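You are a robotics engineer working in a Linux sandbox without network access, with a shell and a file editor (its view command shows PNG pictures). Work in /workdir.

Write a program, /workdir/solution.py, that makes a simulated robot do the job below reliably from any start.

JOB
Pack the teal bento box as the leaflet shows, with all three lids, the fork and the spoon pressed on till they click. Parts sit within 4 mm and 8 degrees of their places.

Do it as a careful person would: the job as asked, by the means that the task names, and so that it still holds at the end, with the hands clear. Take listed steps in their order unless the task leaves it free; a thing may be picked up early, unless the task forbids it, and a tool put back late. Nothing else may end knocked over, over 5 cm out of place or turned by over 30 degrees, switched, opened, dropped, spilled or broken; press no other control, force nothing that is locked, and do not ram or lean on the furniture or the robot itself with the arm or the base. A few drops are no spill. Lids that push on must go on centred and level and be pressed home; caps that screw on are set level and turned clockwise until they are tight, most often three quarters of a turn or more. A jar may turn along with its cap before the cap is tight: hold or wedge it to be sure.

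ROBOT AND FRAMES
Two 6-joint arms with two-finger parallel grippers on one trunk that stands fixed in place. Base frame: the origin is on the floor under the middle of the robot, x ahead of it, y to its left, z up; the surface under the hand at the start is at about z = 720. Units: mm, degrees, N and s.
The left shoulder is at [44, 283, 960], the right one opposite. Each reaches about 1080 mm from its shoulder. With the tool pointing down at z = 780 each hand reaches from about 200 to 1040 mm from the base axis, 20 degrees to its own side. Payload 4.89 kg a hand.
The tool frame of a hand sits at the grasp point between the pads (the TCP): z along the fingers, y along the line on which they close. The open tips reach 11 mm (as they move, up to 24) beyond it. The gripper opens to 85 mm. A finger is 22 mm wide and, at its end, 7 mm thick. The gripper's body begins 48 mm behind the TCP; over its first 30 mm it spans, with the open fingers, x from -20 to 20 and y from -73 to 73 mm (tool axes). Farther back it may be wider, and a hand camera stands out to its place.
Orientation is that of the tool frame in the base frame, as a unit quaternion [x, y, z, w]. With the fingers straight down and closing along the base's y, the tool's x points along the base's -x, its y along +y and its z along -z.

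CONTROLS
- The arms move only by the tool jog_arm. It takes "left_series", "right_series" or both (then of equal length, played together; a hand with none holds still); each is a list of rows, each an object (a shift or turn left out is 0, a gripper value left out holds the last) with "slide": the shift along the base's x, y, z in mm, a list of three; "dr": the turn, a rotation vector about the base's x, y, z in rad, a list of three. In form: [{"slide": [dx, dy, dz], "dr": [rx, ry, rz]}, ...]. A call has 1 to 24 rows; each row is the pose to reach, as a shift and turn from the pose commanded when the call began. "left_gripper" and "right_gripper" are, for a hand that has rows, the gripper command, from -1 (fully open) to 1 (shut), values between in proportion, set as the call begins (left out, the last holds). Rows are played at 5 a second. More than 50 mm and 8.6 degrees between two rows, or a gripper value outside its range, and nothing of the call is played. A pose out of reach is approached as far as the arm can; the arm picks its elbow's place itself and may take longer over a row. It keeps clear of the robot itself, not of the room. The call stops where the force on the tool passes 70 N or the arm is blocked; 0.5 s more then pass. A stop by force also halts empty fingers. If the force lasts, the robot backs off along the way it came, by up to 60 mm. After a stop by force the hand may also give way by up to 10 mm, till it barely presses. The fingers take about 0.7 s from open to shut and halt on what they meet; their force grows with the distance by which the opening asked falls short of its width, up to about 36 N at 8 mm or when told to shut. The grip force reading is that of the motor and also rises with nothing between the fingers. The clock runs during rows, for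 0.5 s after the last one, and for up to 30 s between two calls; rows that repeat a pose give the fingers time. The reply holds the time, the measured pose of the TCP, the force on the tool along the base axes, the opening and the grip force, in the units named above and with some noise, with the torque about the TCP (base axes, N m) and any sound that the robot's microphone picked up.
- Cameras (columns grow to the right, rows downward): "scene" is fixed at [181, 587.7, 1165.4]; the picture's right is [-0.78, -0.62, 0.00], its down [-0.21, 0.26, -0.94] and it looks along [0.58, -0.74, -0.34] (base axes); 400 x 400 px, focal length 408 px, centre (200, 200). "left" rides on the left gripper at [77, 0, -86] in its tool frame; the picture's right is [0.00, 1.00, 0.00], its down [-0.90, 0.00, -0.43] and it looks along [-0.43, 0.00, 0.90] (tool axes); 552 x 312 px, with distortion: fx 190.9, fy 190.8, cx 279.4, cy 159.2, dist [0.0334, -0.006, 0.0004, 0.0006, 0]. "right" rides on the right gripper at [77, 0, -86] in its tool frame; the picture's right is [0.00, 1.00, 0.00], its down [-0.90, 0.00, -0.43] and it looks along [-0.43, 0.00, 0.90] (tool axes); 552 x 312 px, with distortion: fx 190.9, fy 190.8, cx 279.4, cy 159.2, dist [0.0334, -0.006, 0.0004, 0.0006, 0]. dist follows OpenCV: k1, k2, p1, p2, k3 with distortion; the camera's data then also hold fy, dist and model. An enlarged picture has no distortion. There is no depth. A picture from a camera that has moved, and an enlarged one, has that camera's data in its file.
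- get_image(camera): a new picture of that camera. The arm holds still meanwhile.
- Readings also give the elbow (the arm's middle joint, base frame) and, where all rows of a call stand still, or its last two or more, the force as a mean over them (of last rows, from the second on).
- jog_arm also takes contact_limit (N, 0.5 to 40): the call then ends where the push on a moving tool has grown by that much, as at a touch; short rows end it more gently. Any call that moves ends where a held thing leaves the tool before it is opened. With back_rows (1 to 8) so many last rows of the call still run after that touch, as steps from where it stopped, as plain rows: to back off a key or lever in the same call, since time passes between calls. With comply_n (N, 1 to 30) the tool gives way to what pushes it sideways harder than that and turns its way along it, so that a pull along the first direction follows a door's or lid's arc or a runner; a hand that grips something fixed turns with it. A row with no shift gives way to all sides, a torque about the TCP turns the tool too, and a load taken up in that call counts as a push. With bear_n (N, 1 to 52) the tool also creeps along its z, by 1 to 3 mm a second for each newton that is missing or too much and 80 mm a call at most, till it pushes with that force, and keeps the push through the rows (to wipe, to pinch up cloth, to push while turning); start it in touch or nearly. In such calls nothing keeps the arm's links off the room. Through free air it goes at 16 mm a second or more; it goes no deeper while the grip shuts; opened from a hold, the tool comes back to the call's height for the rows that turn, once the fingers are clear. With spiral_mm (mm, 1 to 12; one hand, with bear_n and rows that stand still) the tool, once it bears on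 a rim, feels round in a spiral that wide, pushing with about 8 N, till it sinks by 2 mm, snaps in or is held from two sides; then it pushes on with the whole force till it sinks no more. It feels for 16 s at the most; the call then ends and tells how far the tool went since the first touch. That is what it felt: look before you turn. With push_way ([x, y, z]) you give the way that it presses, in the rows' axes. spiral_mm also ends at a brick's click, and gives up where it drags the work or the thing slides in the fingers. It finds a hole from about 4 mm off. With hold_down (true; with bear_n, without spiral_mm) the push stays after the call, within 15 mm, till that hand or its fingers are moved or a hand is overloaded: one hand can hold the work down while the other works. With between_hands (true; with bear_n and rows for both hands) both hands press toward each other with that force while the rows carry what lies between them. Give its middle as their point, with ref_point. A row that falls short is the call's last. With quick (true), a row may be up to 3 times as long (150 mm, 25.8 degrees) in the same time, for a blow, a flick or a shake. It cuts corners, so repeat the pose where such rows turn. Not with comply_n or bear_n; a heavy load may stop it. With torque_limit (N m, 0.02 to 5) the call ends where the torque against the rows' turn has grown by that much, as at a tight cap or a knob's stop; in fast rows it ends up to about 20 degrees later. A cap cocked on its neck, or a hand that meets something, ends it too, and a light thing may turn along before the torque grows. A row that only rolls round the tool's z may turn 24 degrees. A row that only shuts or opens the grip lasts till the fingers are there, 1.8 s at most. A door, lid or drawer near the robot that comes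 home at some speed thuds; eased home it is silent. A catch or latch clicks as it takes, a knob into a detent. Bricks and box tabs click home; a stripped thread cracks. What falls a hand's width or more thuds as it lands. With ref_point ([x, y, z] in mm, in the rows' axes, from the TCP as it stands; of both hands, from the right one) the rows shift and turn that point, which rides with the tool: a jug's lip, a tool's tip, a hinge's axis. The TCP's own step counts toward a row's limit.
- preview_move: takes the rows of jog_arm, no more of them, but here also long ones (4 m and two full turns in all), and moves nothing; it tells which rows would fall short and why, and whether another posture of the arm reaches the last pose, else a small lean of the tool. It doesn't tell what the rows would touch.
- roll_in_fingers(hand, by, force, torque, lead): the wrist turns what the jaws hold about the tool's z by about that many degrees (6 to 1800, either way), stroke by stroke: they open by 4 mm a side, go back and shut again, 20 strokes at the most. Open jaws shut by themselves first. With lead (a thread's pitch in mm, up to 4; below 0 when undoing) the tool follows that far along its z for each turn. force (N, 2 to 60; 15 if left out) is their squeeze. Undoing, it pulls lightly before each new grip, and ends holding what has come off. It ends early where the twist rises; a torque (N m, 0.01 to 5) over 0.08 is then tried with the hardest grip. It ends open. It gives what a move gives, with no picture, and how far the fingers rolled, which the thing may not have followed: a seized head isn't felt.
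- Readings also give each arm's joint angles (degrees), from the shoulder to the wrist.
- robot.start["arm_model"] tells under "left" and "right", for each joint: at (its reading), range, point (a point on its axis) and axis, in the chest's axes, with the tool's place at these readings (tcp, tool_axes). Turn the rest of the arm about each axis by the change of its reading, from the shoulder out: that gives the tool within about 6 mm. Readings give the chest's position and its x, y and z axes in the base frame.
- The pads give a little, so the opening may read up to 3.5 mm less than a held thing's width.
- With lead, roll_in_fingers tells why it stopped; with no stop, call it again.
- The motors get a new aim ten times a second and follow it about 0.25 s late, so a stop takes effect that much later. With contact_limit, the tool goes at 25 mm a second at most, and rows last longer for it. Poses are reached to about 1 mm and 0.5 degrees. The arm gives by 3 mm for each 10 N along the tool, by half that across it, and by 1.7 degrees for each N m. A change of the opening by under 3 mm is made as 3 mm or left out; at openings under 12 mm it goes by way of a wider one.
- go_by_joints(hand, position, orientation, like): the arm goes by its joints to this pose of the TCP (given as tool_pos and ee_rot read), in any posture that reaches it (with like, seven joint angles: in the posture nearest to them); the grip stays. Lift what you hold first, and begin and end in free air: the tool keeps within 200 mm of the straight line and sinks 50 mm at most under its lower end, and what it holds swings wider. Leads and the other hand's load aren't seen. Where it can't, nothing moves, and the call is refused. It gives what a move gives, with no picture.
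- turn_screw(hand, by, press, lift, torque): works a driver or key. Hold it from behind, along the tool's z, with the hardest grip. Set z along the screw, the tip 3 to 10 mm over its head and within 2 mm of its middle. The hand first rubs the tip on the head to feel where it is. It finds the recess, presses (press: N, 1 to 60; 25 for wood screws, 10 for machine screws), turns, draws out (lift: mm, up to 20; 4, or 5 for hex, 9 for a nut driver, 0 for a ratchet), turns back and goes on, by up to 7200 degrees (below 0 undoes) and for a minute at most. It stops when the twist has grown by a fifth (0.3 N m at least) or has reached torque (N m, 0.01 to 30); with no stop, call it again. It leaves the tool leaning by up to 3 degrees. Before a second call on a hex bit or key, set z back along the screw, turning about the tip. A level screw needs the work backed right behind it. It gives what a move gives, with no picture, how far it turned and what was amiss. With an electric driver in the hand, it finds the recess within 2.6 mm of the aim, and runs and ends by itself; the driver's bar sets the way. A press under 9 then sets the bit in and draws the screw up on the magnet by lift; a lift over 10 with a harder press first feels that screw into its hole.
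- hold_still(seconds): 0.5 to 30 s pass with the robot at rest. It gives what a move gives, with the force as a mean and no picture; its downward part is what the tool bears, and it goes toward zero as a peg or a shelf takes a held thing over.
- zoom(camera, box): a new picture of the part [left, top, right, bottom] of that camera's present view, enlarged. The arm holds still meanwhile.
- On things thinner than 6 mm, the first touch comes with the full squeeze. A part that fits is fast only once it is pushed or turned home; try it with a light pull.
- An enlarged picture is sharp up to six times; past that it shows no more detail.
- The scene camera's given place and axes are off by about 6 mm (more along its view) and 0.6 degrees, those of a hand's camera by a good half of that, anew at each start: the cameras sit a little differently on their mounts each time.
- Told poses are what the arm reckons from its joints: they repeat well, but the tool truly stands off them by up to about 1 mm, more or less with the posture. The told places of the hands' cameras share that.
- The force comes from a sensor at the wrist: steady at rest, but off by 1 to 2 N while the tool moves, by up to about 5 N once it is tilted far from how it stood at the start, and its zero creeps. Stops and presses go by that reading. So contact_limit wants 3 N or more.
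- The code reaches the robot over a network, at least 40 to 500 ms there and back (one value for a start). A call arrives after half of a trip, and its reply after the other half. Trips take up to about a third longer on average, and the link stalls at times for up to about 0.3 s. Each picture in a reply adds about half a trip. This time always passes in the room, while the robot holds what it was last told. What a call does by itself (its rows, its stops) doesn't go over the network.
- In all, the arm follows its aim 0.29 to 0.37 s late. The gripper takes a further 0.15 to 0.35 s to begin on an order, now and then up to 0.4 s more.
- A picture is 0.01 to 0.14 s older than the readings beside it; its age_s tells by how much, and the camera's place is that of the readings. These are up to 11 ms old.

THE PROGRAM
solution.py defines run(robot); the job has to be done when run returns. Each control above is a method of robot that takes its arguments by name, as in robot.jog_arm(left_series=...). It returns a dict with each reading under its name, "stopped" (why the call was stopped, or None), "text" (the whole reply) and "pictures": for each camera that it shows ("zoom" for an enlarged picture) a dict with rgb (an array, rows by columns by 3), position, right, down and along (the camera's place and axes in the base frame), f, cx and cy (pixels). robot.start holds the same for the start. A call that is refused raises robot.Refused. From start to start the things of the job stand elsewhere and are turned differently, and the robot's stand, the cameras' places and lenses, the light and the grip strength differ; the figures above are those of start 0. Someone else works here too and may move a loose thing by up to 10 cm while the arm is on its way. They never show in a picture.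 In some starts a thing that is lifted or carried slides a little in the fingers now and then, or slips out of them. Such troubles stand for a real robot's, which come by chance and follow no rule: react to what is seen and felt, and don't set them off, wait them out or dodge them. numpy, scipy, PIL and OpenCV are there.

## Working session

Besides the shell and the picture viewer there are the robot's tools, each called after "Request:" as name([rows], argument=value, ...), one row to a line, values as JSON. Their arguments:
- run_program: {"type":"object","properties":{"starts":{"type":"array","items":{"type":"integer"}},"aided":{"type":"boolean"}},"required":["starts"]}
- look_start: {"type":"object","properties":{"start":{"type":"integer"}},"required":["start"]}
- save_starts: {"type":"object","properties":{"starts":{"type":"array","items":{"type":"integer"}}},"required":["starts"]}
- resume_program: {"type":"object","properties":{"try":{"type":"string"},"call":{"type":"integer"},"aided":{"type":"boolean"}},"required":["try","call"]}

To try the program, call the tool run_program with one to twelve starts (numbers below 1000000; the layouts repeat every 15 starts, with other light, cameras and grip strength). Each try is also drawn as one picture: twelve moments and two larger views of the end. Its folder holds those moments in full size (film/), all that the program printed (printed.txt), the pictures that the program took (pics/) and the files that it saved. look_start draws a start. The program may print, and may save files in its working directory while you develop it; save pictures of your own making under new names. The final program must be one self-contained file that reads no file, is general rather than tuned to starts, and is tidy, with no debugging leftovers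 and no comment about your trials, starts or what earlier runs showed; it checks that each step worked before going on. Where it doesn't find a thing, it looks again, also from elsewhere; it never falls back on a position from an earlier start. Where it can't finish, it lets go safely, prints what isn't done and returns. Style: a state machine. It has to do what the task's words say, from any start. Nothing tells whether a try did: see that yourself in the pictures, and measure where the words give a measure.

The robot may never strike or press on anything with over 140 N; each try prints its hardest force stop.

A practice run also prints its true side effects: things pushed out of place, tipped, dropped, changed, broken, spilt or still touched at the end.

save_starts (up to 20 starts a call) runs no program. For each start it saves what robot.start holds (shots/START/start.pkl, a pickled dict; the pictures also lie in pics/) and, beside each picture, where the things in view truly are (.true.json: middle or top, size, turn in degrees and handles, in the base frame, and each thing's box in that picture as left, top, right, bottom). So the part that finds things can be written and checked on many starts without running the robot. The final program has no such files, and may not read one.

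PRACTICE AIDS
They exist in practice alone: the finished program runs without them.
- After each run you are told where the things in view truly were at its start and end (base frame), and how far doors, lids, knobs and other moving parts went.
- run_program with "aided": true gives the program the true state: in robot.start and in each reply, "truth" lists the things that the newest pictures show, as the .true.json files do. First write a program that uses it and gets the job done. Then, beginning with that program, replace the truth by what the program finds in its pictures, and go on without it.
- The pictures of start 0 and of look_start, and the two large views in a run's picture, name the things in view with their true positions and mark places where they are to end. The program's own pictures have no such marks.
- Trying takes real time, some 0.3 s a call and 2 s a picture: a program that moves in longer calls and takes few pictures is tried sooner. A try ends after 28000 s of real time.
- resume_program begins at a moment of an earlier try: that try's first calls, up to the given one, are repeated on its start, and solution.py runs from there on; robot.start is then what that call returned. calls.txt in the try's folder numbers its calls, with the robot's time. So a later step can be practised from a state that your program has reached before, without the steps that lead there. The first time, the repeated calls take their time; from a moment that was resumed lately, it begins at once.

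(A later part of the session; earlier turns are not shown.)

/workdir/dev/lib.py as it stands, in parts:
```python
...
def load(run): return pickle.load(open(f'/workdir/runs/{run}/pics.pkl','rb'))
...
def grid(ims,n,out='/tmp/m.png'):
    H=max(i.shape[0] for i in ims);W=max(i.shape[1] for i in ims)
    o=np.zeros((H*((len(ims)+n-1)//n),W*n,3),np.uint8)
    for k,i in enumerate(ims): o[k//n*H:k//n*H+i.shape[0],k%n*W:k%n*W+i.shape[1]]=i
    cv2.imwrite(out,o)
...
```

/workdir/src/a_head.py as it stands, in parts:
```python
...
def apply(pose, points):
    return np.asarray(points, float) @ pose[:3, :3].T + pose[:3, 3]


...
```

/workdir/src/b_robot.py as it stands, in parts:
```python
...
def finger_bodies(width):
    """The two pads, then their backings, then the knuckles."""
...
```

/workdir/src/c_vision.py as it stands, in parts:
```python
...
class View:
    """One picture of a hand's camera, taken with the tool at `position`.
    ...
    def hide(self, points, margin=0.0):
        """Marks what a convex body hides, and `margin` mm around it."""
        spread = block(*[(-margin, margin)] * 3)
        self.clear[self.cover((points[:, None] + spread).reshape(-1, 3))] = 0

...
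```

Request:
run_program(starts=[0,14,9], aided=true)

```text
start 0: the program ran to its end; ended at 104 s after 47 calls; force stops 0; side effects: none; picture: runs/014_start0/film.png
truly, at the start (base frame, mm): green box divider middle [817.0, 215.0, 747.0], turned -90.0 degrees; green box divider middle [817.0, 180.0, 747.0], turned -90.0 degrees; tofu spread pot middle [937.0, 151.0, 739.0], turned 167.0 degrees; pepper spread pot middle [895.0, 61.0, 743.0], turned -179.0 degrees; green broccoli cup middle [699.0, 211.0, 747.0], turned -168.0 degrees; yellow carrot cup middle [817.0, -12.0, 747.0], turned -21.0 degrees; pinwheel wrap middle [652.0, 137.0, 742.0], turned 86.0 degrees; red food pick middle [606.0, -187.0, 735.0], turned 97.0 degrees; pinwheel wrap middle [631.0, 55.0, 742.0], turned 63.0 degrees; red food pick middle [699.0, 17.0, 735.0], turned 34.0 degrees; blue ice pack middle [664.0, -265.0, 738.0], turned -104.0 degrees; purple pot lid middle [795.0, 101.0, 734.0], turned -39.0 degrees; purple pot lid middle [622.0, -41.0, 734.0], turned -10.0 degrees; green bento lid middle [825.0, -448.0, 746.0], turned 83.0 degrees; orange lunch fork middle [697.0, -456.0, 741.0], turned -90.0 degrees; pink lunch spoon middle [637.0, -456.0, 741.0], turned -90.0 degrees
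truly, at the end (base frame, mm): green box divider middle [817.0, 215.0, 747.0], turned -90.0 degrees; green box divider middle [817.0, 180.0, 747.0], turned -90.0 degrees; tofu spread pot middle [937.0, 151.0, 739.0], turned 167.0 degrees; pepper spread pot middle [895.0, 61.0, 743.0], turned -179.0 degrees; green broccoli cup middle [699.0, 211.0, 747.0], turned -168.0 degrees; yellow carrot cup middle [817.0, -12.0, 747.0], turned -21.0 degrees; pinwheel wrap middle [652.0, 137.0, 742.0], turned 86.0 degrees; red food pick middle [606.0, -187.0, 735.0], turned 97.0 degrees; pinwheel wrap middle [631.0, 55.0, 742.0], turned 63.0 degrees; red food pick middle [699.0, 17.0, 735.0], turned 34.0 degrees; blue ice pack middle [664.0, -265.0, 738.0], turned -104.0 degrees; purple pot lid middle [795.0, 101.0, 734.0], turned -39.0 degrees; purple pot lid middle [622.0, -41.0, 734.0], turned -10.0 degrees; green bento lid middle [825.0, -448.0, 746.0], turned 83.0 degrees; orange lunch fork middle [697.0, -456.0, 741.0], turned -90.0 degrees; pink lunch spoon middle [637.0, -456.0, 741.0], turned -90.0 degrees
right [-0.8  0.1 -5.9] [ 0.1 -0.4 -0.1] 0.51 [ 797.  -179.3  729.3] -0.09 0.92
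left [ 5.7 -0.2 -1.1] [ 0.3 -0.   0.1] 0.9 [ 797.8 -180.   730. ] -0.1 0.95

start 14: the program ran to its end; ended at 91 s after 44 calls; force stops 0; side effects: none; picture: runs/014_start14/film.png
truly, at the start (base frame, mm): green box divider middle [817.0, 415.0, 747.0], turned -90.0 degrees; green box divider middle [817.0, 380.0, 747.0], turned -90.0 degrees; tofu spread pot middle [939.0, 293.0, 739.0], turned -23.0 degrees; pepper spread pot middle [877.0, 215.0, 743.0], turned -90.0 degrees; green broccoli cup middle [797.0, 310.0, 747.0], turned -90.0 degrees; yellow carrot cup middle [797.0, 215.0, 747.0], turned -90.0 degrees; pinwheel wrap middle [717.0, 310.0, 742.0], turned -90.0 degrees; pinwheel wrap middle [704.0, 224.0, 742.0], turned -30.0 degrees; red food pick middle [565.0, 86.0, 726.0], turned -169.0 degrees; blue ice pack middle [604.0, -73.0, 738.0], turned -44.0 degrees; purple pot lid middle [650.0, 343.0, 734.0], turned -103.0 degrees; purple pot lid middle [615.0, 207.0, 734.0], turned 37.0 degrees; green bento lid middle [829.0, -260.0, 746.0], turned -90.0 degrees; orange lunch fork middle [697.0, -256.0, 741.0], turned -90.0 degrees; pink lunch spoon middle [637.0, -256.0, 741.0], turned -90.0 degrees; white prep board middle [757.0, 20.0, 736.0], turned -90.0 degrees
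truly, at the end (base frame, mm): green box divider middle [817.0, 415.0, 747.0], turned -90.0 degrees; green box divider middle [817.0, 380.0, 747.0], turned -90.0 degrees; tofu spread pot middle [939.0, 293.0, 739.0], turned -23.0 degrees; pepper spread pot middle [877.0, 215.0, 743.0], turned -90.0 degrees; green broccoli cup middle [797.0, 310.0, 747.0], turned -90.0 degrees; yellow carrot cup middle [797.0, 215.0, 747.0], turned -90.0 degrees; pinwheel wrap middle [717.0, 310.0, 742.0], turned -90.0 degrees; pinwheel wrap middle [704.0, 224.0, 742.0], turned -30.0 degrees; red food pick middle [565.0, 86.0, 726.0], turned -169.0 degrees; blue ice pack middle [604.0, -73.0, 738.0], turned -44.0 degrees; purple pot lid middle [650.0, 343.0, 734.0], turned -103.0 degrees; purple pot lid middle [615.0, 207.0, 734.0], turned 37.0 degrees; green bento lid middle [829.0, -260.0, 746.0], turned -90.0 degrees; orange lunch fork middle [697.0, -256.0, 741.0], turned -90.0 degrees; pink lunch spoon middle [637.0, -256.0, 741.0], turned -90.0 degrees; black sign middle [618.0, -565.0, 762.0], turned -90.0 degrees
right [1.1 3.7 0.4] [0.1 0.1 0.2] 0.41 [796.9  20.2 729.2] 0.17 0.92
left [1.9 1.5 5.9] [ 0.4 -0.5  0.3] 0.08 [797.   20.6 729.1] -0.19 0.99

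start 9: the program ran to its end; ended at 97 s after 49 calls; force stops 0; side effects: none; picture: runs/014_start9/film.png
truly, at the start (base frame, mm): green box divider middle [917.0, 365.0, 747.0], turned -90.0 degrees; green box divider middle [917.0, 330.0, 747.0], turned -90.0 degrees; tofu spread pot middle [1015.0, 264.0, 743.0], turned -62.0 degrees; pepper spread pot middle [1001.0, 178.0, 743.0], turned 75.0 degrees; green broccoli cup middle [897.0, 260.0, 747.0], turned -90.0 degrees; yellow carrot cup middle [908.0, 144.0, 747.0], turned -161.0 degrees; pinwheel wrap middle [817.0, 260.0, 742.0], turned -90.0 degrees; red food pick middle [692.0, 144.0, 735.0], turned 82.0 degrees; pinwheel wrap middle [825.0, 148.0, 742.0], turned -137.0 degrees; red food pick middle [693.0, 97.0, 735.0], turned 102.0 degrees; blue ice pack middle [696.0, -21.0, 738.0], turned -98.0 degrees; purple pot lid middle [743.0, 269.0, 734.0], turned -104.0 degrees; purple pot lid middle [800.0, 397.0, 732.0], turned 94.0 degrees; green bento lid middle [970.0, -387.0, 746.0], turned -34.0 degrees; orange lunch fork middle [797.0, -306.0, 741.0], turned -90.0 degrees; pink lunch spoon middle [737.0, -306.0, 741.0], turned -90.0 degrees
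truly, at the end (base frame, mm): green box divider middle [917.0, 365.0, 747.0], turned -90.0 degrees; green box divider middle [917.0, 330.0, 747.0], turned -90.0 degrees; tofu spread pot middle [1015.0, 264.0, 743.0], turned -62.0 degrees; pepper spread pot middle [1001.0, 178.0, 743.0], turned 75.0 degrees; green broccoli cup middle [897.0, 260.0, 747.0], turned -90.0 degrees; yellow carrot cup middle [908.0, 144.0, 747.0], turned -161.0 degrees; pinwheel wrap middle [817.0, 260.0, 742.0], turned -90.0 degrees; red food pick middle [692.0, 144.0, 735.0], turned 82.0 degrees; pinwheel wrap middle [825.0, 148.0, 742.0], turned -137.0 degrees; red food pick middle [693.0, 97.0, 735.0], turned 102.0 degrees; blue ice pack middle [696.0, -21.0, 738.0], turned -98.0 degrees; purple pot lid middle [743.0, 269.0, 734.0], turned -104.0 degrees; purple pot lid middle [800.0, 397.0, 732.0], turned 94.0 degrees; green bento lid middle [970.0, -387.0, 746.0], turned -34.0 degrees; orange lunch fork middle [797.0, -306.0, 741.0], turned -90.0 degrees; pink lunch spoon middle [737.0, -306.0, 741.0], turned -90.0 degrees
right [-0.7  0.4 -1.8] [ 0.1  0.  -0.4] 0.59 [896.9 -30.2 729.2] 0.2 0.93
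left [-2.2 -1.1 -0.4] [0.2 0.3 0.2] 0.37 [896.8 -29.9 729.2] -0.17 0.94
```

```bash
cd /workdir && wc -l src/* && cat >> dev/lib.py <<'E'
def shots(run):
    out=[]
    for s in pickle.load(open(f'/workdir/runs/{run}/shots.pkl','rb')):
        p=dict(s['p']); p['rgb']=cv2.imdecode(p['jpg'],1)
        v=View(p,s['pos'],s['mount'],s['white']); v.width=s['w']; v.hand=s['hand']; v.call=s['call']; v.truth=s['truth']
        for body in finger_bodies(v.width): v.hide(apply(v.tool,body),1.5)
        out.append(v)
    return out
def show(v):
    im=(np.clip(v.rgb,0,1)*255).astype('u1')[...,::-1].copy(); im[v.clear<1]=im[v.clear<1]//2+np.array([60,0,60],'u1'); return im
E
python - <<'E'
import sys; sys.path.insert(0,'/workdir/dev')
from lib import *
V=shots('014_start14')
grid([cv2.resize(show(v),None,fx=.72,fy=.72,interpolation=cv2.INTER_AREA) for v in V[:10]+V[13:]],4)
E
```

```text
  113 src/a_head.py
  102 src/b_robot.py
  220 src/c_vision.py
  142 src/d_parts.py
  175 src/e_plan.py
  124 src/f_hand.py
   45 src/g_find.py
   46 src/h_task.py
  967 total
```

View /tmp/m.png

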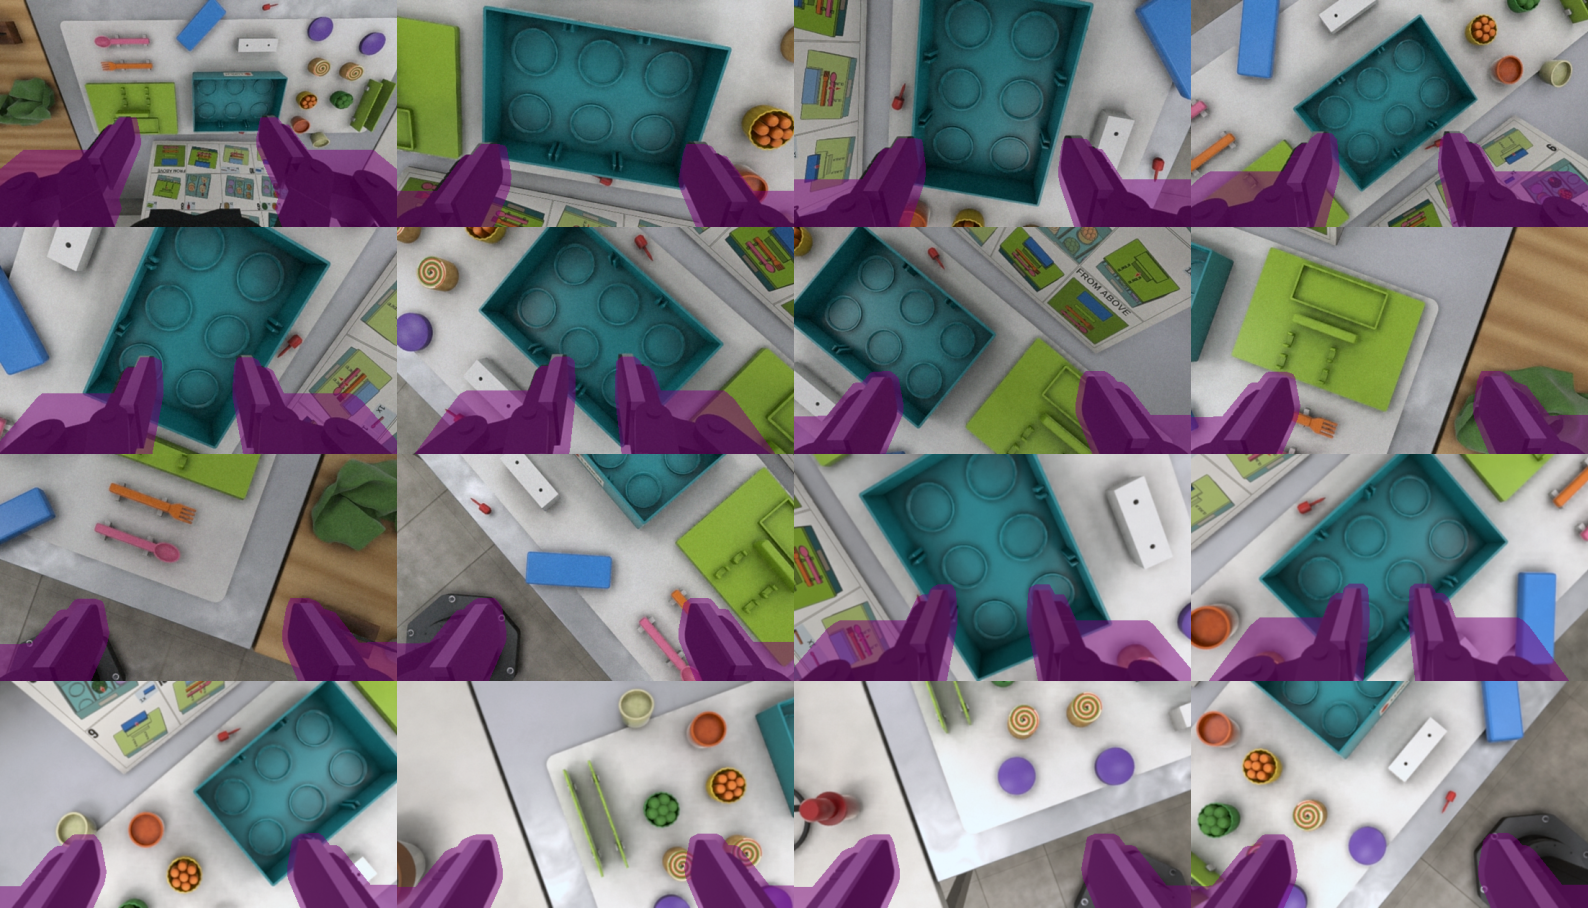

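```bash
cd /workdir && ls src dev runs && cat src/a_head.py src/b_robot.py
```

```text
dev:
build.sh
colors.py
dbg.py
g1.py
g2.py
g3.py
g4.py
g5.py
g6.py
g7.py
g8.py
h0.py
h1.py
leaf.py
lib.py
m1.py
m2.py
m3.py
m4.py
m5.py
m6.py
mont.py
ortho.py
t1.py
t2.py

runs:
002_start1
003_start1
004_start0
005_start0
006_start0
007_start0
008_start0
009_start0
009_start10
009_start13
009_start3
009_start6
009_start9
010_start0
011_start0
011_start14
011_start2
012_start0
012_start14
013_start0
014_start0
014_start14
014_start9

src:
a_head.py
b_robot.py
c_vision.py
d_parts.py
e_plan.py
f_hand.py
g_find.py
h_task.py
"""Packs the teal bento box as its leaflet shows.

The program is a state machine (class Packer). Parts are found by colour and measured by fitting
their outlines in the hand cameras' pictures. Lengths are in mm, angles in degrees.
"""
import math
from copy import copy
from dataclasses import dataclass
from functools import cache
from itertools import product

import cv2
import numpy as np
from scipy.spatial.transform import Rotation

# ---------------------------------------------------------------------------------------------
# Poses: 4 x 4 matrices
# ---------------------------------------------------------------------------------------------

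UP = np.array([0.0, 0.0, 1.0])


def unit(vectors):
    return vectors / (np.linalg.norm(vectors, axis=-1, keepdims=True) + 1e-12)


def pose_of(position=(0, 0, 0), rotation=np.eye(3)):
    pose = np.eye(4)
    pose[:3, :3], pose[:3, 3] = rotation, position
    return pose


def shift(x=0.0, y=0.0, z=0.0):
    return pose_of((x, y, z))


def spin(vector):
    """The rotation matrix of a rotation vector in radians."""
    return cv2.Rodrigues(np.array(vector, float))[0]


def turn(axis, degrees):
    return pose_of(rotation=spin(np.eye(3)["xyz".index(axis)] * math.radians(degrees)))


def inverse(pose):
    return pose_of(-pose[:3, :3].T @ pose[:3, 3], pose[:3, :3].T)


def apply(pose, points):
    return np.asarray(points, float) @ pose[:3, :3].T + pose[:3, 3]


def nudged(pose, step):
    """The pose shifted by step[:3] and turned about its own origin by step[3:] (radians)."""
    return pose_of(pose[:3, 3] + step[:3], spin(step[3:6]) @ pose[:3, :3])


def turn_between(start, end):
    return Rotation.from_matrix(end[:3, :3] @ start[:3, :3].T).as_rotvec()


def angle_between(a, b):
    return math.degrees(math.acos(np.clip(unit(a) @ unit(b), -1, 1)))


def distance(a, b):
    return float(np.linalg.norm(a[:3, 3] - b[:3, 3]))


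def heading(pose):
    return math.degrees(math.atan2(pose[1, 0], pose[0, 0]))


def lean(pose):
    return angle_between(pose[:3, 2], UP)


def frame_along(position, axis):
    """A pose whose z lies along the axis, reached from upright by the shortest turn."""
    return pose_of(position, spin(unit(np.cross(UP, axis)) * math.radians(angle_between(UP, axis))))


def circle(radius, z, count=48):
    angles = np.linspace(0, 2 * math.pi, count, endpoint=False)
    return np.column_stack([radius * np.cos(angles), radius * np.sin(angles), np.full(count, float(z))])


def turned_body(*profile):
    return np.vstack([circle(radius, z) for radius, z in profile])


def block(xs, ys, zs):
    return np.array([(x, y, z) for x in xs for y in ys for z in zs], float)


def shell(xs, ys, zs, step):
    """Points all over the surface of a block."""
    ticks = [np.linspace(low, high, math.ceil(abs(high - low) / step) + 1) for low, high in (xs, ys, zs)]
    faces = [block(xs, *ticks[1:]), block(ticks[0], ys, ticks[2]), block(*ticks[:2], zs)]
    return np.unique(np.vstack(faces), axis=0)


def rectangle(xs, ys, z):
    return block(xs, ys, (z,))[[0, 1, 3, 2]]


def rounded_block(xs, ys, zs, radius):
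    """Points on the surface of a block with rounded edges."""
    ways = block((-1, 0, 1), (-1, 0, 1), (-1, 0, 1))
    ways = unit(ways[ways.any(axis=1)])
    core = block(*[(low + radius, high - radius) for low, high in (xs, ys, zs)])
    return (core[:, None] + radius * ways).reshape(-1, 3)


# ---------------------------------------------------------------------------------------------
# The robot's build
# ---------------------------------------------------------------------------------------------

SHOULDER = np.array([60.0, 420.0, 960.0])
ARM_LENGTH, WRIST_OFFSET, WRIST_LINK, TOOL_LENGTH = 817.0, 134.0, 100.0, 241.7
ROLL_LIMIT = 166.0
FULLY_OPEN = 85.0
DOWN = turn("y", 180)
CAMERA = shift(77, 0, -86) @ turn("z", 90) @ turn("x", -25.5)


def wrist_of(side, positions, axes):
    """The wrist's middle, its link's direction, its sideways direction and the reach to spare."""
    shoulder = SHOULDER * (1, side, 1)
    wrist = positions - TOOL_LENGTH * axes
    x, y, _ = np.moveaxis(wrist - shoulder, -1, 0)
    swing = np.arctan2(y, x) + side * np.arcsin(np.minimum(WRIST_OFFSET / np.hypot(x, y), 1))
    across = side * np.stack([-np.sin(swing), np.cos(swing), 0 * swing], axis=-1)
    link = side * unit(np.cross(axes, across))
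    span = np.linalg.norm(wrist - WRIST_LINK * link + WRIST_OFFSET * across - shoulder, axis=-1)
    return wrist, link, across, ARM_LENGTH - span


def spare_reach(side, poses):
    return wrist_of(side, poses[..., :3, 3], poses[..., :3, 2])[3]


def roll_of(side, poses):
    """The angle of the last joint."""
    link = wrist_of(side, poses[..., :3, 3], poses[..., :3, 2])[1]
    back = -poses[..., :3, 0]
    return np.degrees(np.arctan2(np.sum(back * np.cross(link, poses[..., :3, 2]), -1), np.sum(back * link, -1)))


def with_roll(side, position, axis, roll):
    link = wrist_of(side, position, axis)[1]
    x = -link * math.cos(math.radians(roll)) - np.cross(link, axis) * math.sin(math.radians(roll))
    return pose_of(position, np.column_stack([x, np.cross(axis, x), axis]))


def straight_path(side, start, end, step=40.0):
    """Rows along a straight line; the last joint turns the way that its range allows."""
    rolls = roll_of(side, start), roll_of(side, end)
    length = distance(start, end)
    angle = angle_between(start[:3, 2], end[:3, 2]) + abs(rolls[1] - rolls[0]) + length / 8
    count = max(1, math.ceil(length / step), math.ceil(angle / 8))
    rows = []
    for share in np.arange(1, count + 1) / count:
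        mixed = start + share * (end - start)
        rows.append(with_roll(side, mixed[:3, 3], unit(mixed[:3, 2]), rolls[0] + share * (rolls[1] - rolls[0])))
    return rows


def tip_of(width):
    """How far the fingertips reach beyond the TCP at this opening."""
    return 23.8 - 53.5 * (1 - math.sqrt(1 - ((width / 2 - 5) / 57.15) ** 2))


def pad_face(width):
    """The outline (x, z) of a pad."""
    arc = np.linspace(0, math.pi / 2, 5)
    corner = np.column_stack([6.4 + 4.6 * np.cos(arc), tip_of(width) - 4.6 + 4.6 * np.sin(arc)])
    half = np.vstack([[11, tip_of(width) - 37.5], corner])
    return np.vstack([half, half[::-1] * (-1, 1)])


def finger_bodies(width):
    """The two pads, then their backings, then the knuckles."""
    tip, inner = tip_of(width), width / 2 + 0.2
    pad = np.array([(x, y, z) for x, z in pad_face(width) for y in (inner, inner + 6.7)])
    backing = block((-7.5, 7.5), (inner + 6.7, inner + 13), (tip - 45, tip - 6.5))
    knuckle = block((-19, 19), (inner, inner + 32), (tip - 65, tip - 40))
    return [body * (1, side, 1) for body in (pad, backing, knuckle) for side in (1, -1)]


@cache
def gripper_balls(width):
    """Balls (x, y, z, radius) that make up the gripper and its camera, in the tool frame."""
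    tip, inner = tip_of(width), width / 2 + 0.2
    face = np.vstack([pad_face(width), block((-11, 11), (0,), np.arange(tip - 33, tip - 4, 5))[:, ::2],
                      [(x, tip) for x in (-3, 0, 3)]])
    pad = np.array([(x, y, z) for x, z in face for y in (inner, inner + 3.3, inner + 6.7)])
    backing = np.vstack([block((-7.5, 7.5), (inner + 13,), np.arange(tip - 42, tip - 7, 4)),
                         block(np.linspace(-7.5, 7.5, 6), (inner + 10, inner + 13), (tip - 6.5,))])
    knuckle = shell((-15, 15), (inner + 4, inner + 28), (tip - 55, tip - 49), 8)
    groups = [(np.vstack([pad, backing]) * (1, side, 1), 0) for side in (1, -1)]
    groups += [(knuckle * (1, side, 1), 5) for side in (1, -1)]
    groups += [(shell((-12, 12), (-62, 62), (-72, -58), 16), 11), (shell((-49, -40), (-16, 16), (-117, -95), 16), 11),
               (shell((70, 90), (-14, 14), (-112, -95), 15), 12), (block((0,), (0,), range(-220, -120, 19)), 44)]
    return np.vstack([np.insert(points, 3, radius, axis=1) for points, radius in groups])


def robot_balls(side, poses, width):
    """The balls of the gripper and the wrist in the base frame, for each of many tool poses."""
    balls = np.repeat(gripper_balls(round(width, 1))[None], len(poses), axis=0)
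    balls[..., :3] = balls[..., :3] @ np.swapaxes(poses[:, :3, :3], 1, 2) + poses[:, None, :3, 3]
    wrist, link, across, _ = wrist_of(side, poses[:, :3, 3], poses[:, :3, 2])
    joints = [wrist + 20 * link] + [wrist - WRIST_LINK * link + out * across for out in (0, 70, 140)]
    return np.concatenate([balls, np.insert(np.stack(joints, axis=1), 3, 58, axis=2)], axis=1)
```

```bash
cd /workdir && cat src/c_vision.py src/d_parts.py
```

```text
# ---------------------------------------------------------------------------------------------
# Pictures
# ---------------------------------------------------------------------------------------------

# Hue from and to, least and greatest saturation.
COLOURS = {
    "teal": (172, 199, 0.30, 1.1), "blue": (203, 228, 0.32, 1.1), "purple": (240, 285, 0.20, 1.1),
    "pink": (322, 349, 0.22, 1.1), "red": (352, 368, 0.33, 1.1), "pepper": (9, 20, 0.33, 1.1),
    "orange": (19, 33, 0.50, 1.1), "yellow": (34, 58, 0.55, 1.1), "tofu": (50, 72, 0.12, 0.42),
    "lime": (68, 93, 0.40, 1.1), "green": (94, 140, 0.28, 1.1), "warm": (-5, 125, 0.17, 1.1),
}


def ramp(value, middle, width):
    return np.clip((value - middle) / width + 0.5, 0, 1)


class View:
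    """One picture of a hand's camera, taken with the tool at `position`.

    `mount` corrects the camera: a shift and a turn in its own axes, and its focal length.
    """

    def __init__(self, picture, position, mount, white=np.ones(3)):
        axes = np.column_stack([picture["right"], picture["down"], picture["along"]])
        self.tool = pose_of(position, Rotation.from_matrix(axes).as_matrix() @ CAMERA[:3, :3].T)
        self.told_focal = float(picture["f"])
        self.centre = np.array([picture["cx"], picture["cy"]]) - 0.5
        self.rgb = (np.asarray(picture["rgb"]) / (255.0 * white)).astype(np.float32)
        self.smooth = cv2.GaussianBlur(self.rgb, (0, 0), 0.8)
        self.hsv = cv2.cvtColor(self.smooth, cv2.COLOR_RGB2HSV)
        self.masks = {}
        self.clear = np.ones(self.rgb.shape[:2], np.float32)
        self.set_mount(mount)

    def set_mount(self, mount):
        self.pose = self.tool @ CAMERA @ nudged(np.eye(4), mount)
        self.eye = self.pose[:3, 3]
        self.focal = self.told_focal * (1 + mount[6])

    def depth(self, points):
        return (points - self.eye) @ self.pose[:3, 2]

    def project(self, points):
        local = (points - self.eye) @ self.pose[:3, :3]
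        return local[..., :2] / np.maximum(local[..., 2:], 5.0) * self.focal + self.centre

    def on_level(self, pixels, z):
        flat = (np.atleast_2d(pixels) - self.centre) / self.focal
        rays = np.column_stack([flat, np.ones(len(flat))]) @ self.pose[:3, :3].T
        return self.eye + rays * (z - self.eye[2]) / np.minimum(rays[:, 2:], -1e-3)

    def cover(self, points):
        """The mask of the pixels that a convex body covers."""
        mask = np.zeros(self.rgb.shape[:2], np.uint8)
        cv2.fillConvexPoly(mask, cv2.convexHull(np.round(self.project(points)).astype(np.int32)), 1)
        return mask > 0

    def hide(self, points, margin=0.0):
        """Marks what a convex body hides, and `margin` mm around it."""
        spread = block(*[(-margin, margin)] * 3)
        self.clear[self.cover((points[:, None] + spread).reshape(-1, 3))] = 0

    def mask(self, *colours):
        """How much, from 0 to 1, each pixel is of one of the colours."""
        hue, saturation, value = np.moveaxis(self.hsv, 2, 0)
        if colours == ("dark",):
            return np.maximum(ramp(-saturation, -0.33, 0.15) * ramp(-value, -0.52, 0.1), ramp(-value, -0.13, 0.04))
        if colours not in self.masks:
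            shares = []
            for low, high, least, most in (COLOURS[colour] for colour in colours):
                off = np.abs((hue - (low + high) / 2 + 180) % 360 - 180)
                shares.append(ramp(-off, (low - high) / 2, 3) * ramp(saturation, least, least / 2)
                              * ramp(-saturation, -most, 0.1))
            self.masks[colours] = np.minimum(sum(shares), 1) * ramp(value, 0.1, 0.06)
        return self.masks[colours]

    @staticmethod
    def sample(image, pixels):
        grid = pixels.astype(np.float32).reshape(len(pixels), -1, 2)
        values = cv2.remap(image, grid[..., 0], grid[..., 1], cv2.INTER_LINEAR)
        return values.reshape(pixels.shape[:-1] + image.shape[2:])


def white_of(rgb):
    """The colour cast of a picture, from its bright and nearly grey pixels."""
    pixels = np.asarray(rgb, float).reshape(-1, 3)
    high, low = pixels.max(axis=1), pixels.min(axis=1)
    grey = pixels[(high - low < 0.28 * high) & (high > 100) & (high < 250)]
    return np.median(grey / grey.mean(axis=1, keepdims=True), axis=0) if len(grey) > 500 else np.ones(3)


# ---------------------------------------------------------------------------------------------
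# Fitting outlines
# ---------------------------------------------------------------------------------------------

@dataclass
class Outline:
    """How a thing looks: convex bodies that stand out by colour, and loops drawn on its top.

    `shade` is how much a change of brightness counts as an edge, beside a change of colour.
    """
    colours: tuple
    bodies: list
    loops: tuple = ()
    shade: float = 0.1


def walk(points, pixels, step):
    """Evenly spaced points along a closed convex loop, and their outward normals in the picture."""
    closed = np.vstack([pixels, pixels[:1]])
    edges = np.diff(closed, axis=0)
    lengths = np.linalg.norm(edges, axis=1) + 1e-9
    ends = np.concatenate([[0], np.cumsum(lengths)])
    along = np.linspace(0, ends[-1], int(np.clip(ends[-1] / step, 8, 300)), endpoint=False)
    index = np.searchsorted(ends, along, side="right") - 1
    share = ((along - ends[index]) / lengths[index])[:, None]
    spots = points[index] * (1 - share) + points[(index + 1) % len(points)] * share
    normals = edges[index][:, ::-1] * (1, -1) / lengths[index, None]
    outward = np.sign(np.sum(normals * (pixels[index] - pixels.mean(axis=0)), axis=1))
    return spots, normals * outward[:, None]


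def outline_points(outline, pose, view):
    """The outline's points in the thing's own frame, their normals, and which are silhouette."""
    hulls = []
    for body in outline.bodies:
        pixels = view.project(apply(pose, body)).astype(np.float32)
        order = cv2.convexHull(pixels, returnPoints=False)[:, 0]
        hulls.append((body[order], pixels[order]))
    found = []
    for number, (points, pixels) in enumerate(hulls):
        spots, normals = walk(points, pixels, 4.0)
        free = np.ones(len(spots), bool)
        for _, other in hulls[:number] + hulls[number + 1:]:
            free &= np.array([cv2.pointPolygonTest(other, tuple(pixel), True) < -2
                              for pixel in view.project(apply(pose, spots))], bool)
        found.append((spots[free], normals[free], np.ones(free.sum(), bool)))
    for loop in outline.loops:
        spots, normals = walk(loop, view.project(apply(pose, loop)), 4.0)
        found.append((spots, normals, np.zeros(len(spots), bool)))
    return [np.concatenate(column) for column in zip(*found)]


def find_edges(outline, pose, view, reach, terrain=None):
    """Seeks the true edge up to `reach` mm beside each outline point that is in plain view."""
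    spots, normals, silhouette = outline_points(outline, pose, view)
    world = apply(pose, spots)
    pixels, scale = view.project(world), view.focal / np.maximum(view.depth(world), 5.0)
    span = float(np.clip(reach * np.median(scale), 2.0, 60.0))
    offsets = np.arange(-math.ceil(span) - 3, math.ceil(span) + 3.1, 0.5)
    lines = pixels[:, None] + offsets[:, None] * normals[:, None]
    clear = view.sample(view.clear, lines) > 0.99
    inside = view.sample(view.mask(*outline.colours), lines)
    colour = view.sample(view.smooth, lines)
    colour -= (1 - outline.shade) * colour.mean(axis=2, keepdims=True)
    slope = np.linalg.norm(colour[:, 7:-5] - colour[:, 5:-7], axis=2)
    gate = inside[:, :-12] * (1 - inside[:, 12:] * silhouette[:, None]) * clear[:, :-12] * clear[:, 12:]
    offsets = offsets[6:-6]
    score = np.minimum(slope, 0.02 + 0.2 * slope) * gate * (1 - 0.5 * (offsets / (span + 1)) ** 2)
    best = np.argmax(score, axis=1)
    rows = np.arange(len(best))
    near = np.abs(offsets - offsets[best, None]) <= 1.5
    peak = np.maximum(slope - 0.6 * (slope * near).max(axis=1, keepdims=True), 0) * near + 1e-9 * near
    offset = (peak * offsets).sum(axis=1) / peak.sum(axis=1)
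    seen = clear[:, len(clear[0]) // 2 - 6] & clear[:, len(clear[0]) // 2 + 6]
    if terrain is not None:
        seen &= terrain.shows(world, view.eye)
    good = seen & (score[rows, best] > 0.006)
    return {"spots": spots[good], "normals": normals[good], "scale": scale[good], "seen": int(seen.sum()),
            "pixels": (pixels + offset[:, None] * normals)[good], "all": len(spots)}


def edge_errors(edges, pose, view):
    """How far, in mm, the outline lies outside the edges that were found."""
    gaps = view.project(apply(pose, edges["spots"])) - edges["pixels"]
    return np.sum(gaps * edges["normals"], axis=1) / edges["scale"]


def solve(errors, start, spread, tolerance, prior=None):
    """Robust least squares; `spread` tells how far each value is expected to lie from the prior."""
    values = np.array(start, float)
    prior = np.zeros(len(values)) if prior is None else prior
    for _ in range(3):
        now = errors(values)
        slopes = np.column_stack([(errors(values + 1e-4 * way) - now) / 1e-4 for way in np.eye(len(values))])
        weights = 1 / (1 + (now / tolerance) ** 2) ** 2
        normal = slopes.T @ (slopes * weights[:, None]) + np.diag(1 / spread ** 2)
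        values -= np.linalg.solve(normal, slopes.T @ (weights * now) + (values - prior) / spread ** 2)
    return values


@dataclass
class Fit:
    """A fitted pose, the share of its visible outline that lies on edges, and the share that is visible."""
    pose: np.ndarray
    match: float
    shown: float


def fit(outline, pose, views, spread, reach, terrain=None, axes=np.eye(3)):
    """Moves the outline onto the edges in the views, from up to `reach` mm off.

    `spread` is how far it is expected to move along and about the `axes`, in mm and degrees.
    """
    def moved(step):
        return nudged(pose, np.concatenate([axes @ step[:3], axes @ step[3:]]))

    def errors(step):
        return np.concatenate([edge_errors(edges, moved(step), view) for edges, view in zip(found, views)])

    spread = np.concatenate([spread[:3], np.radians(spread[3:])]) + 1e-6
    values = np.zeros(6)
    for span in [reach, *np.geomspace(reach, 1.2, 2 + round(math.log2(reach)))]:
        found = [find_edges(outline, moved(values), view, span, terrain) for view in views]
        values = solve(errors, values, spread, span / 2)
    tolerance = np.maximum(0.6, 1 / np.concatenate([edges["scale"] for edges in found]))
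    seen, count = (sum(edges[key] for edges in found) for key in ("seen", "all"))
    return Fit(moved(values), np.sum(np.abs(errors(values)) < tolerance) / max(seen, 20), seen / count)


# ---------------------------------------------------------------------------------------------
# The box and its parts. Each rests on its own z = 0, with its long side along x.
# ---------------------------------------------------------------------------------------------

TABLE_Z, BOARD_Z = 720.0, 729.0
BOARD = (-205, 125), (-420, 420)
FLOOR, RIM = 3.0, 48.0
SEAT_X, SEAT_Y, SLOT_Y = 37.0, 75.0, 37.0
BOX = Outline(("teal",), [block((-78.8, 78.8), (-113.8, 113.8), (0, RIM))])


def frame_walls(half_x, half_y, thickness, zs):
    return ([block((-half_x, half_x), (side * half_y, side * (half_y - thickness)), zs) for side in (1, -1)]
            + [block((side * half_x, side * (half_x - thickness)), (-half_y, half_y), zs) for side in (1, -1)])


def fixtures():
    """What stands fast on the board with the box, as convex bodies in the box's frame."""
    ribs = [block((x * 68, x * 76), (y * 31, y * 43), (0, 40)) for x in (1, -1) for y in (1, -1)]
    rests = [block((-176, -84), (y - 5, y + 5), (0, 8)) for y in (-289, -225)]
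    racks = [block((x - 9, x + 9), (352, 403), (0, 12)) for x in (-25, 65)]
    holder = block((-165, -135), (-5, 85), (0, 23))
    floor = block((-79, 79), (-114, 114), (0, 8))
    return [floor, holder] + frame_walls(79, 114, 3, (0, RIM)) + ribs + rests + racks


@dataclass
class Hold:
    """Where the jaws, closing along y, take a resting thing.

    They meet faces that lie `width` apart and end at height `top`, at one of the `stations`
    along x, and reach down to height `low`. A hold with `lengthwise` closes along x about that
    point instead, and its stations lie along y.
    """
    width: float
    low: float
    top: float
    stations: tuple = (0,)
    lengthwise: float = None


@dataclass(eq=False)
class Kind:
    """A sort of part. It looks the same after each of its `turns` about z.

    A round one may also lie on its side, and is then taken by one of the holds in `lying`,
    with x along its axis.
    """
    name: str
    outline: Outline
    hold: Hold
    turns: tuple = (0,)
    lying: tuple = ()
    solids: list = None

    def __post_init__(self):
        self.solids = self.solids or self.outline.bodies
        self.points = np.vstack(self.solids)
        self.height = float(self.points[:, 2].max())
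        self.middle = (self.points.min(axis=0) + self.points.max(axis=0)) / 2
        self.radius = float(np.linalg.norm(self.points - self.middle, axis=1).max())


ROUND = tuple(range(0, 360, 5))


def pot(name, colour):
    outline = Outline((colour,), [turned_body((23.4, 21.5), (23.4, 28.3))], [circle(20.5, 28.3)])
    return Kind(name, outline, Hold(47, 16, 28), ROUND, [Hold(47, 13, 34, (24,))],
                [turned_body((21, 0), (23.5, 21), (23.5, 28.3))])


def cup(name, *colours):
    body = turned_body((20.3, 0), (24, 25.4))
    return Kind(name, Outline(colours, [body]), Hold(47.5, 13, 25), ROUND, [Hold(47.5, 13, 34, (21,))],
                [body, turned_body((19, 25), (17, 36))])


def cutlery(name, colour, head):
    handle = rounded_block((-25.5, 63), (-6.45, 6.45), (0, 9.2), 3)
    return Kind(name, Outline((colour,), [handle, head]), Hold(13, -1.5, 8, (13, 5, 22)))


def big_lid():
    plate = block((-117.8, 117.8), (-82.8, 82.8), (0, 10.8))
    tray = [wall + (0, -TRAY_Y, 0) for wall in frame_walls(64.3, 27.4, 2.7, (11, 16.6))]
    clips = [block((x - 4, x + 4), (y - 10.5, y + 10.5), (11, 25)) for x in (-18, 46) for y in (FORK_Y, SPOON_Y)]
    outline = Outline(("lime",), [plate], [rectangle((-61.7, 61.7), (-TRAY_Y - 24.7, -TRAY_Y + 24.7), 16.6)])
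    return Kind("big lid", outline, Hold(12, 15, 34, (0, 15, -15, 30, -30)),
                solids=[plate, block((-45, 45), (-6, 6), (11, 35))] + tray + clips)


TRAY_Y, FORK_Y, SPOON_Y = 49.1, 32.0, 64.0
DIVIDER = Kind("divider", Outline(("lime",), [block((-75, 75), (-1.5, 1.5), (0, 36))]),
               Hold(3, 19, 36, (0, 15, -15, 30, -30, 42, -42)), (0, 180))
PEPPER_POT, TOFU_POT = pot("pepper pot", "pepper"), pot("tofu pot", "tofu")
POT_LID = Kind("pot lid", Outline(("purple",), [turned_body((26.9, 0), (26.9, 9))]), Hold(54, 1.5, 9), ROUND)
CARROT_CUP, BROCCOLI_CUP = cup("carrot cup", "yellow", "orange"), cup("broccoli cup", "green")
WRAP = Kind("wrap", Outline(("warm",), [turned_body((20.8, 0), (20.9, 25.5))]), Hold(42, 10, 25), ROUND,
            [Hold(42, 11, 32, (15,))])
PICK = Kind("pick", Outline(("red",), [turned_body((6.35, 21.3), (6.35, 32.4), (4.4, 35)),
                                       turned_body((0.65, 0), (1.75, 5.6), (1.75, 22))]),
            Hold(12.7, 23, 33), ROUND,
            [Hold(12.7, 1.2, 9, (29, 25, 21)), Hold(35, 1.2, 9, (0, 5, -5), 17.5), Hold(3.5, 1.2, 8, (7,))])
BIG_LID = big_lid()
ICE_PACK = Kind("ice pack", Outline(("blue",), [rounded_block((-60, 60), (-22.9, 22.9), (0, 17.8), 3.2)]),
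                Hold(46, 7.5, 16, (0, 15, -15, 30, -30)), (0, 180))
FORK = cutlery("fork", "orange", np.array([(x, side * y, z) for x, y in ((-25.5, 6.5), (-35, 10.6), (-62.6, 10.6))
                                           for side in (1, -1) for z in (4, 6.3)]))
SPOON = cutlery("spoon", "pink", np.vstack([circle(1, 9) * (19, 13.1, 1), circle(1, 2) * (10, 7, 1)]) - (44.4, 0, 0))


@dataclass(eq=False)
class Thing:
    """One part, where it was last seen."""
    kind: Kind
    pose: np.ndarray
    packed: bool = False

    @property
    def middle(self):
        return apply(self.pose, self.kind.middle)

    def bodies(self):
        return [apply(self.pose, solid) for solid in self.kind.solids]


def laid_down(kind):
    """The pose of a round thing that lies on its side at the origin, its top toward +x."""
    return shift(z=kind.hold.width / 2) @ turn("y", 90)


def resting_frame(kind, pose):
    """The frame that the thing rests in, and the holds that it offers there."""
    if not kind.lying or lean(pose) < 55:
        return pose, [kind.hold]
    axis = pose[:3, 2]
    across = unit(np.cross(UP, axis))
    frame = pose_of(pose[:3, 3], np.column_stack([axis, across, np.cross(axis, across)]))
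    return frame @ shift(z=-kind.hold.width / 2), kind.lying
```

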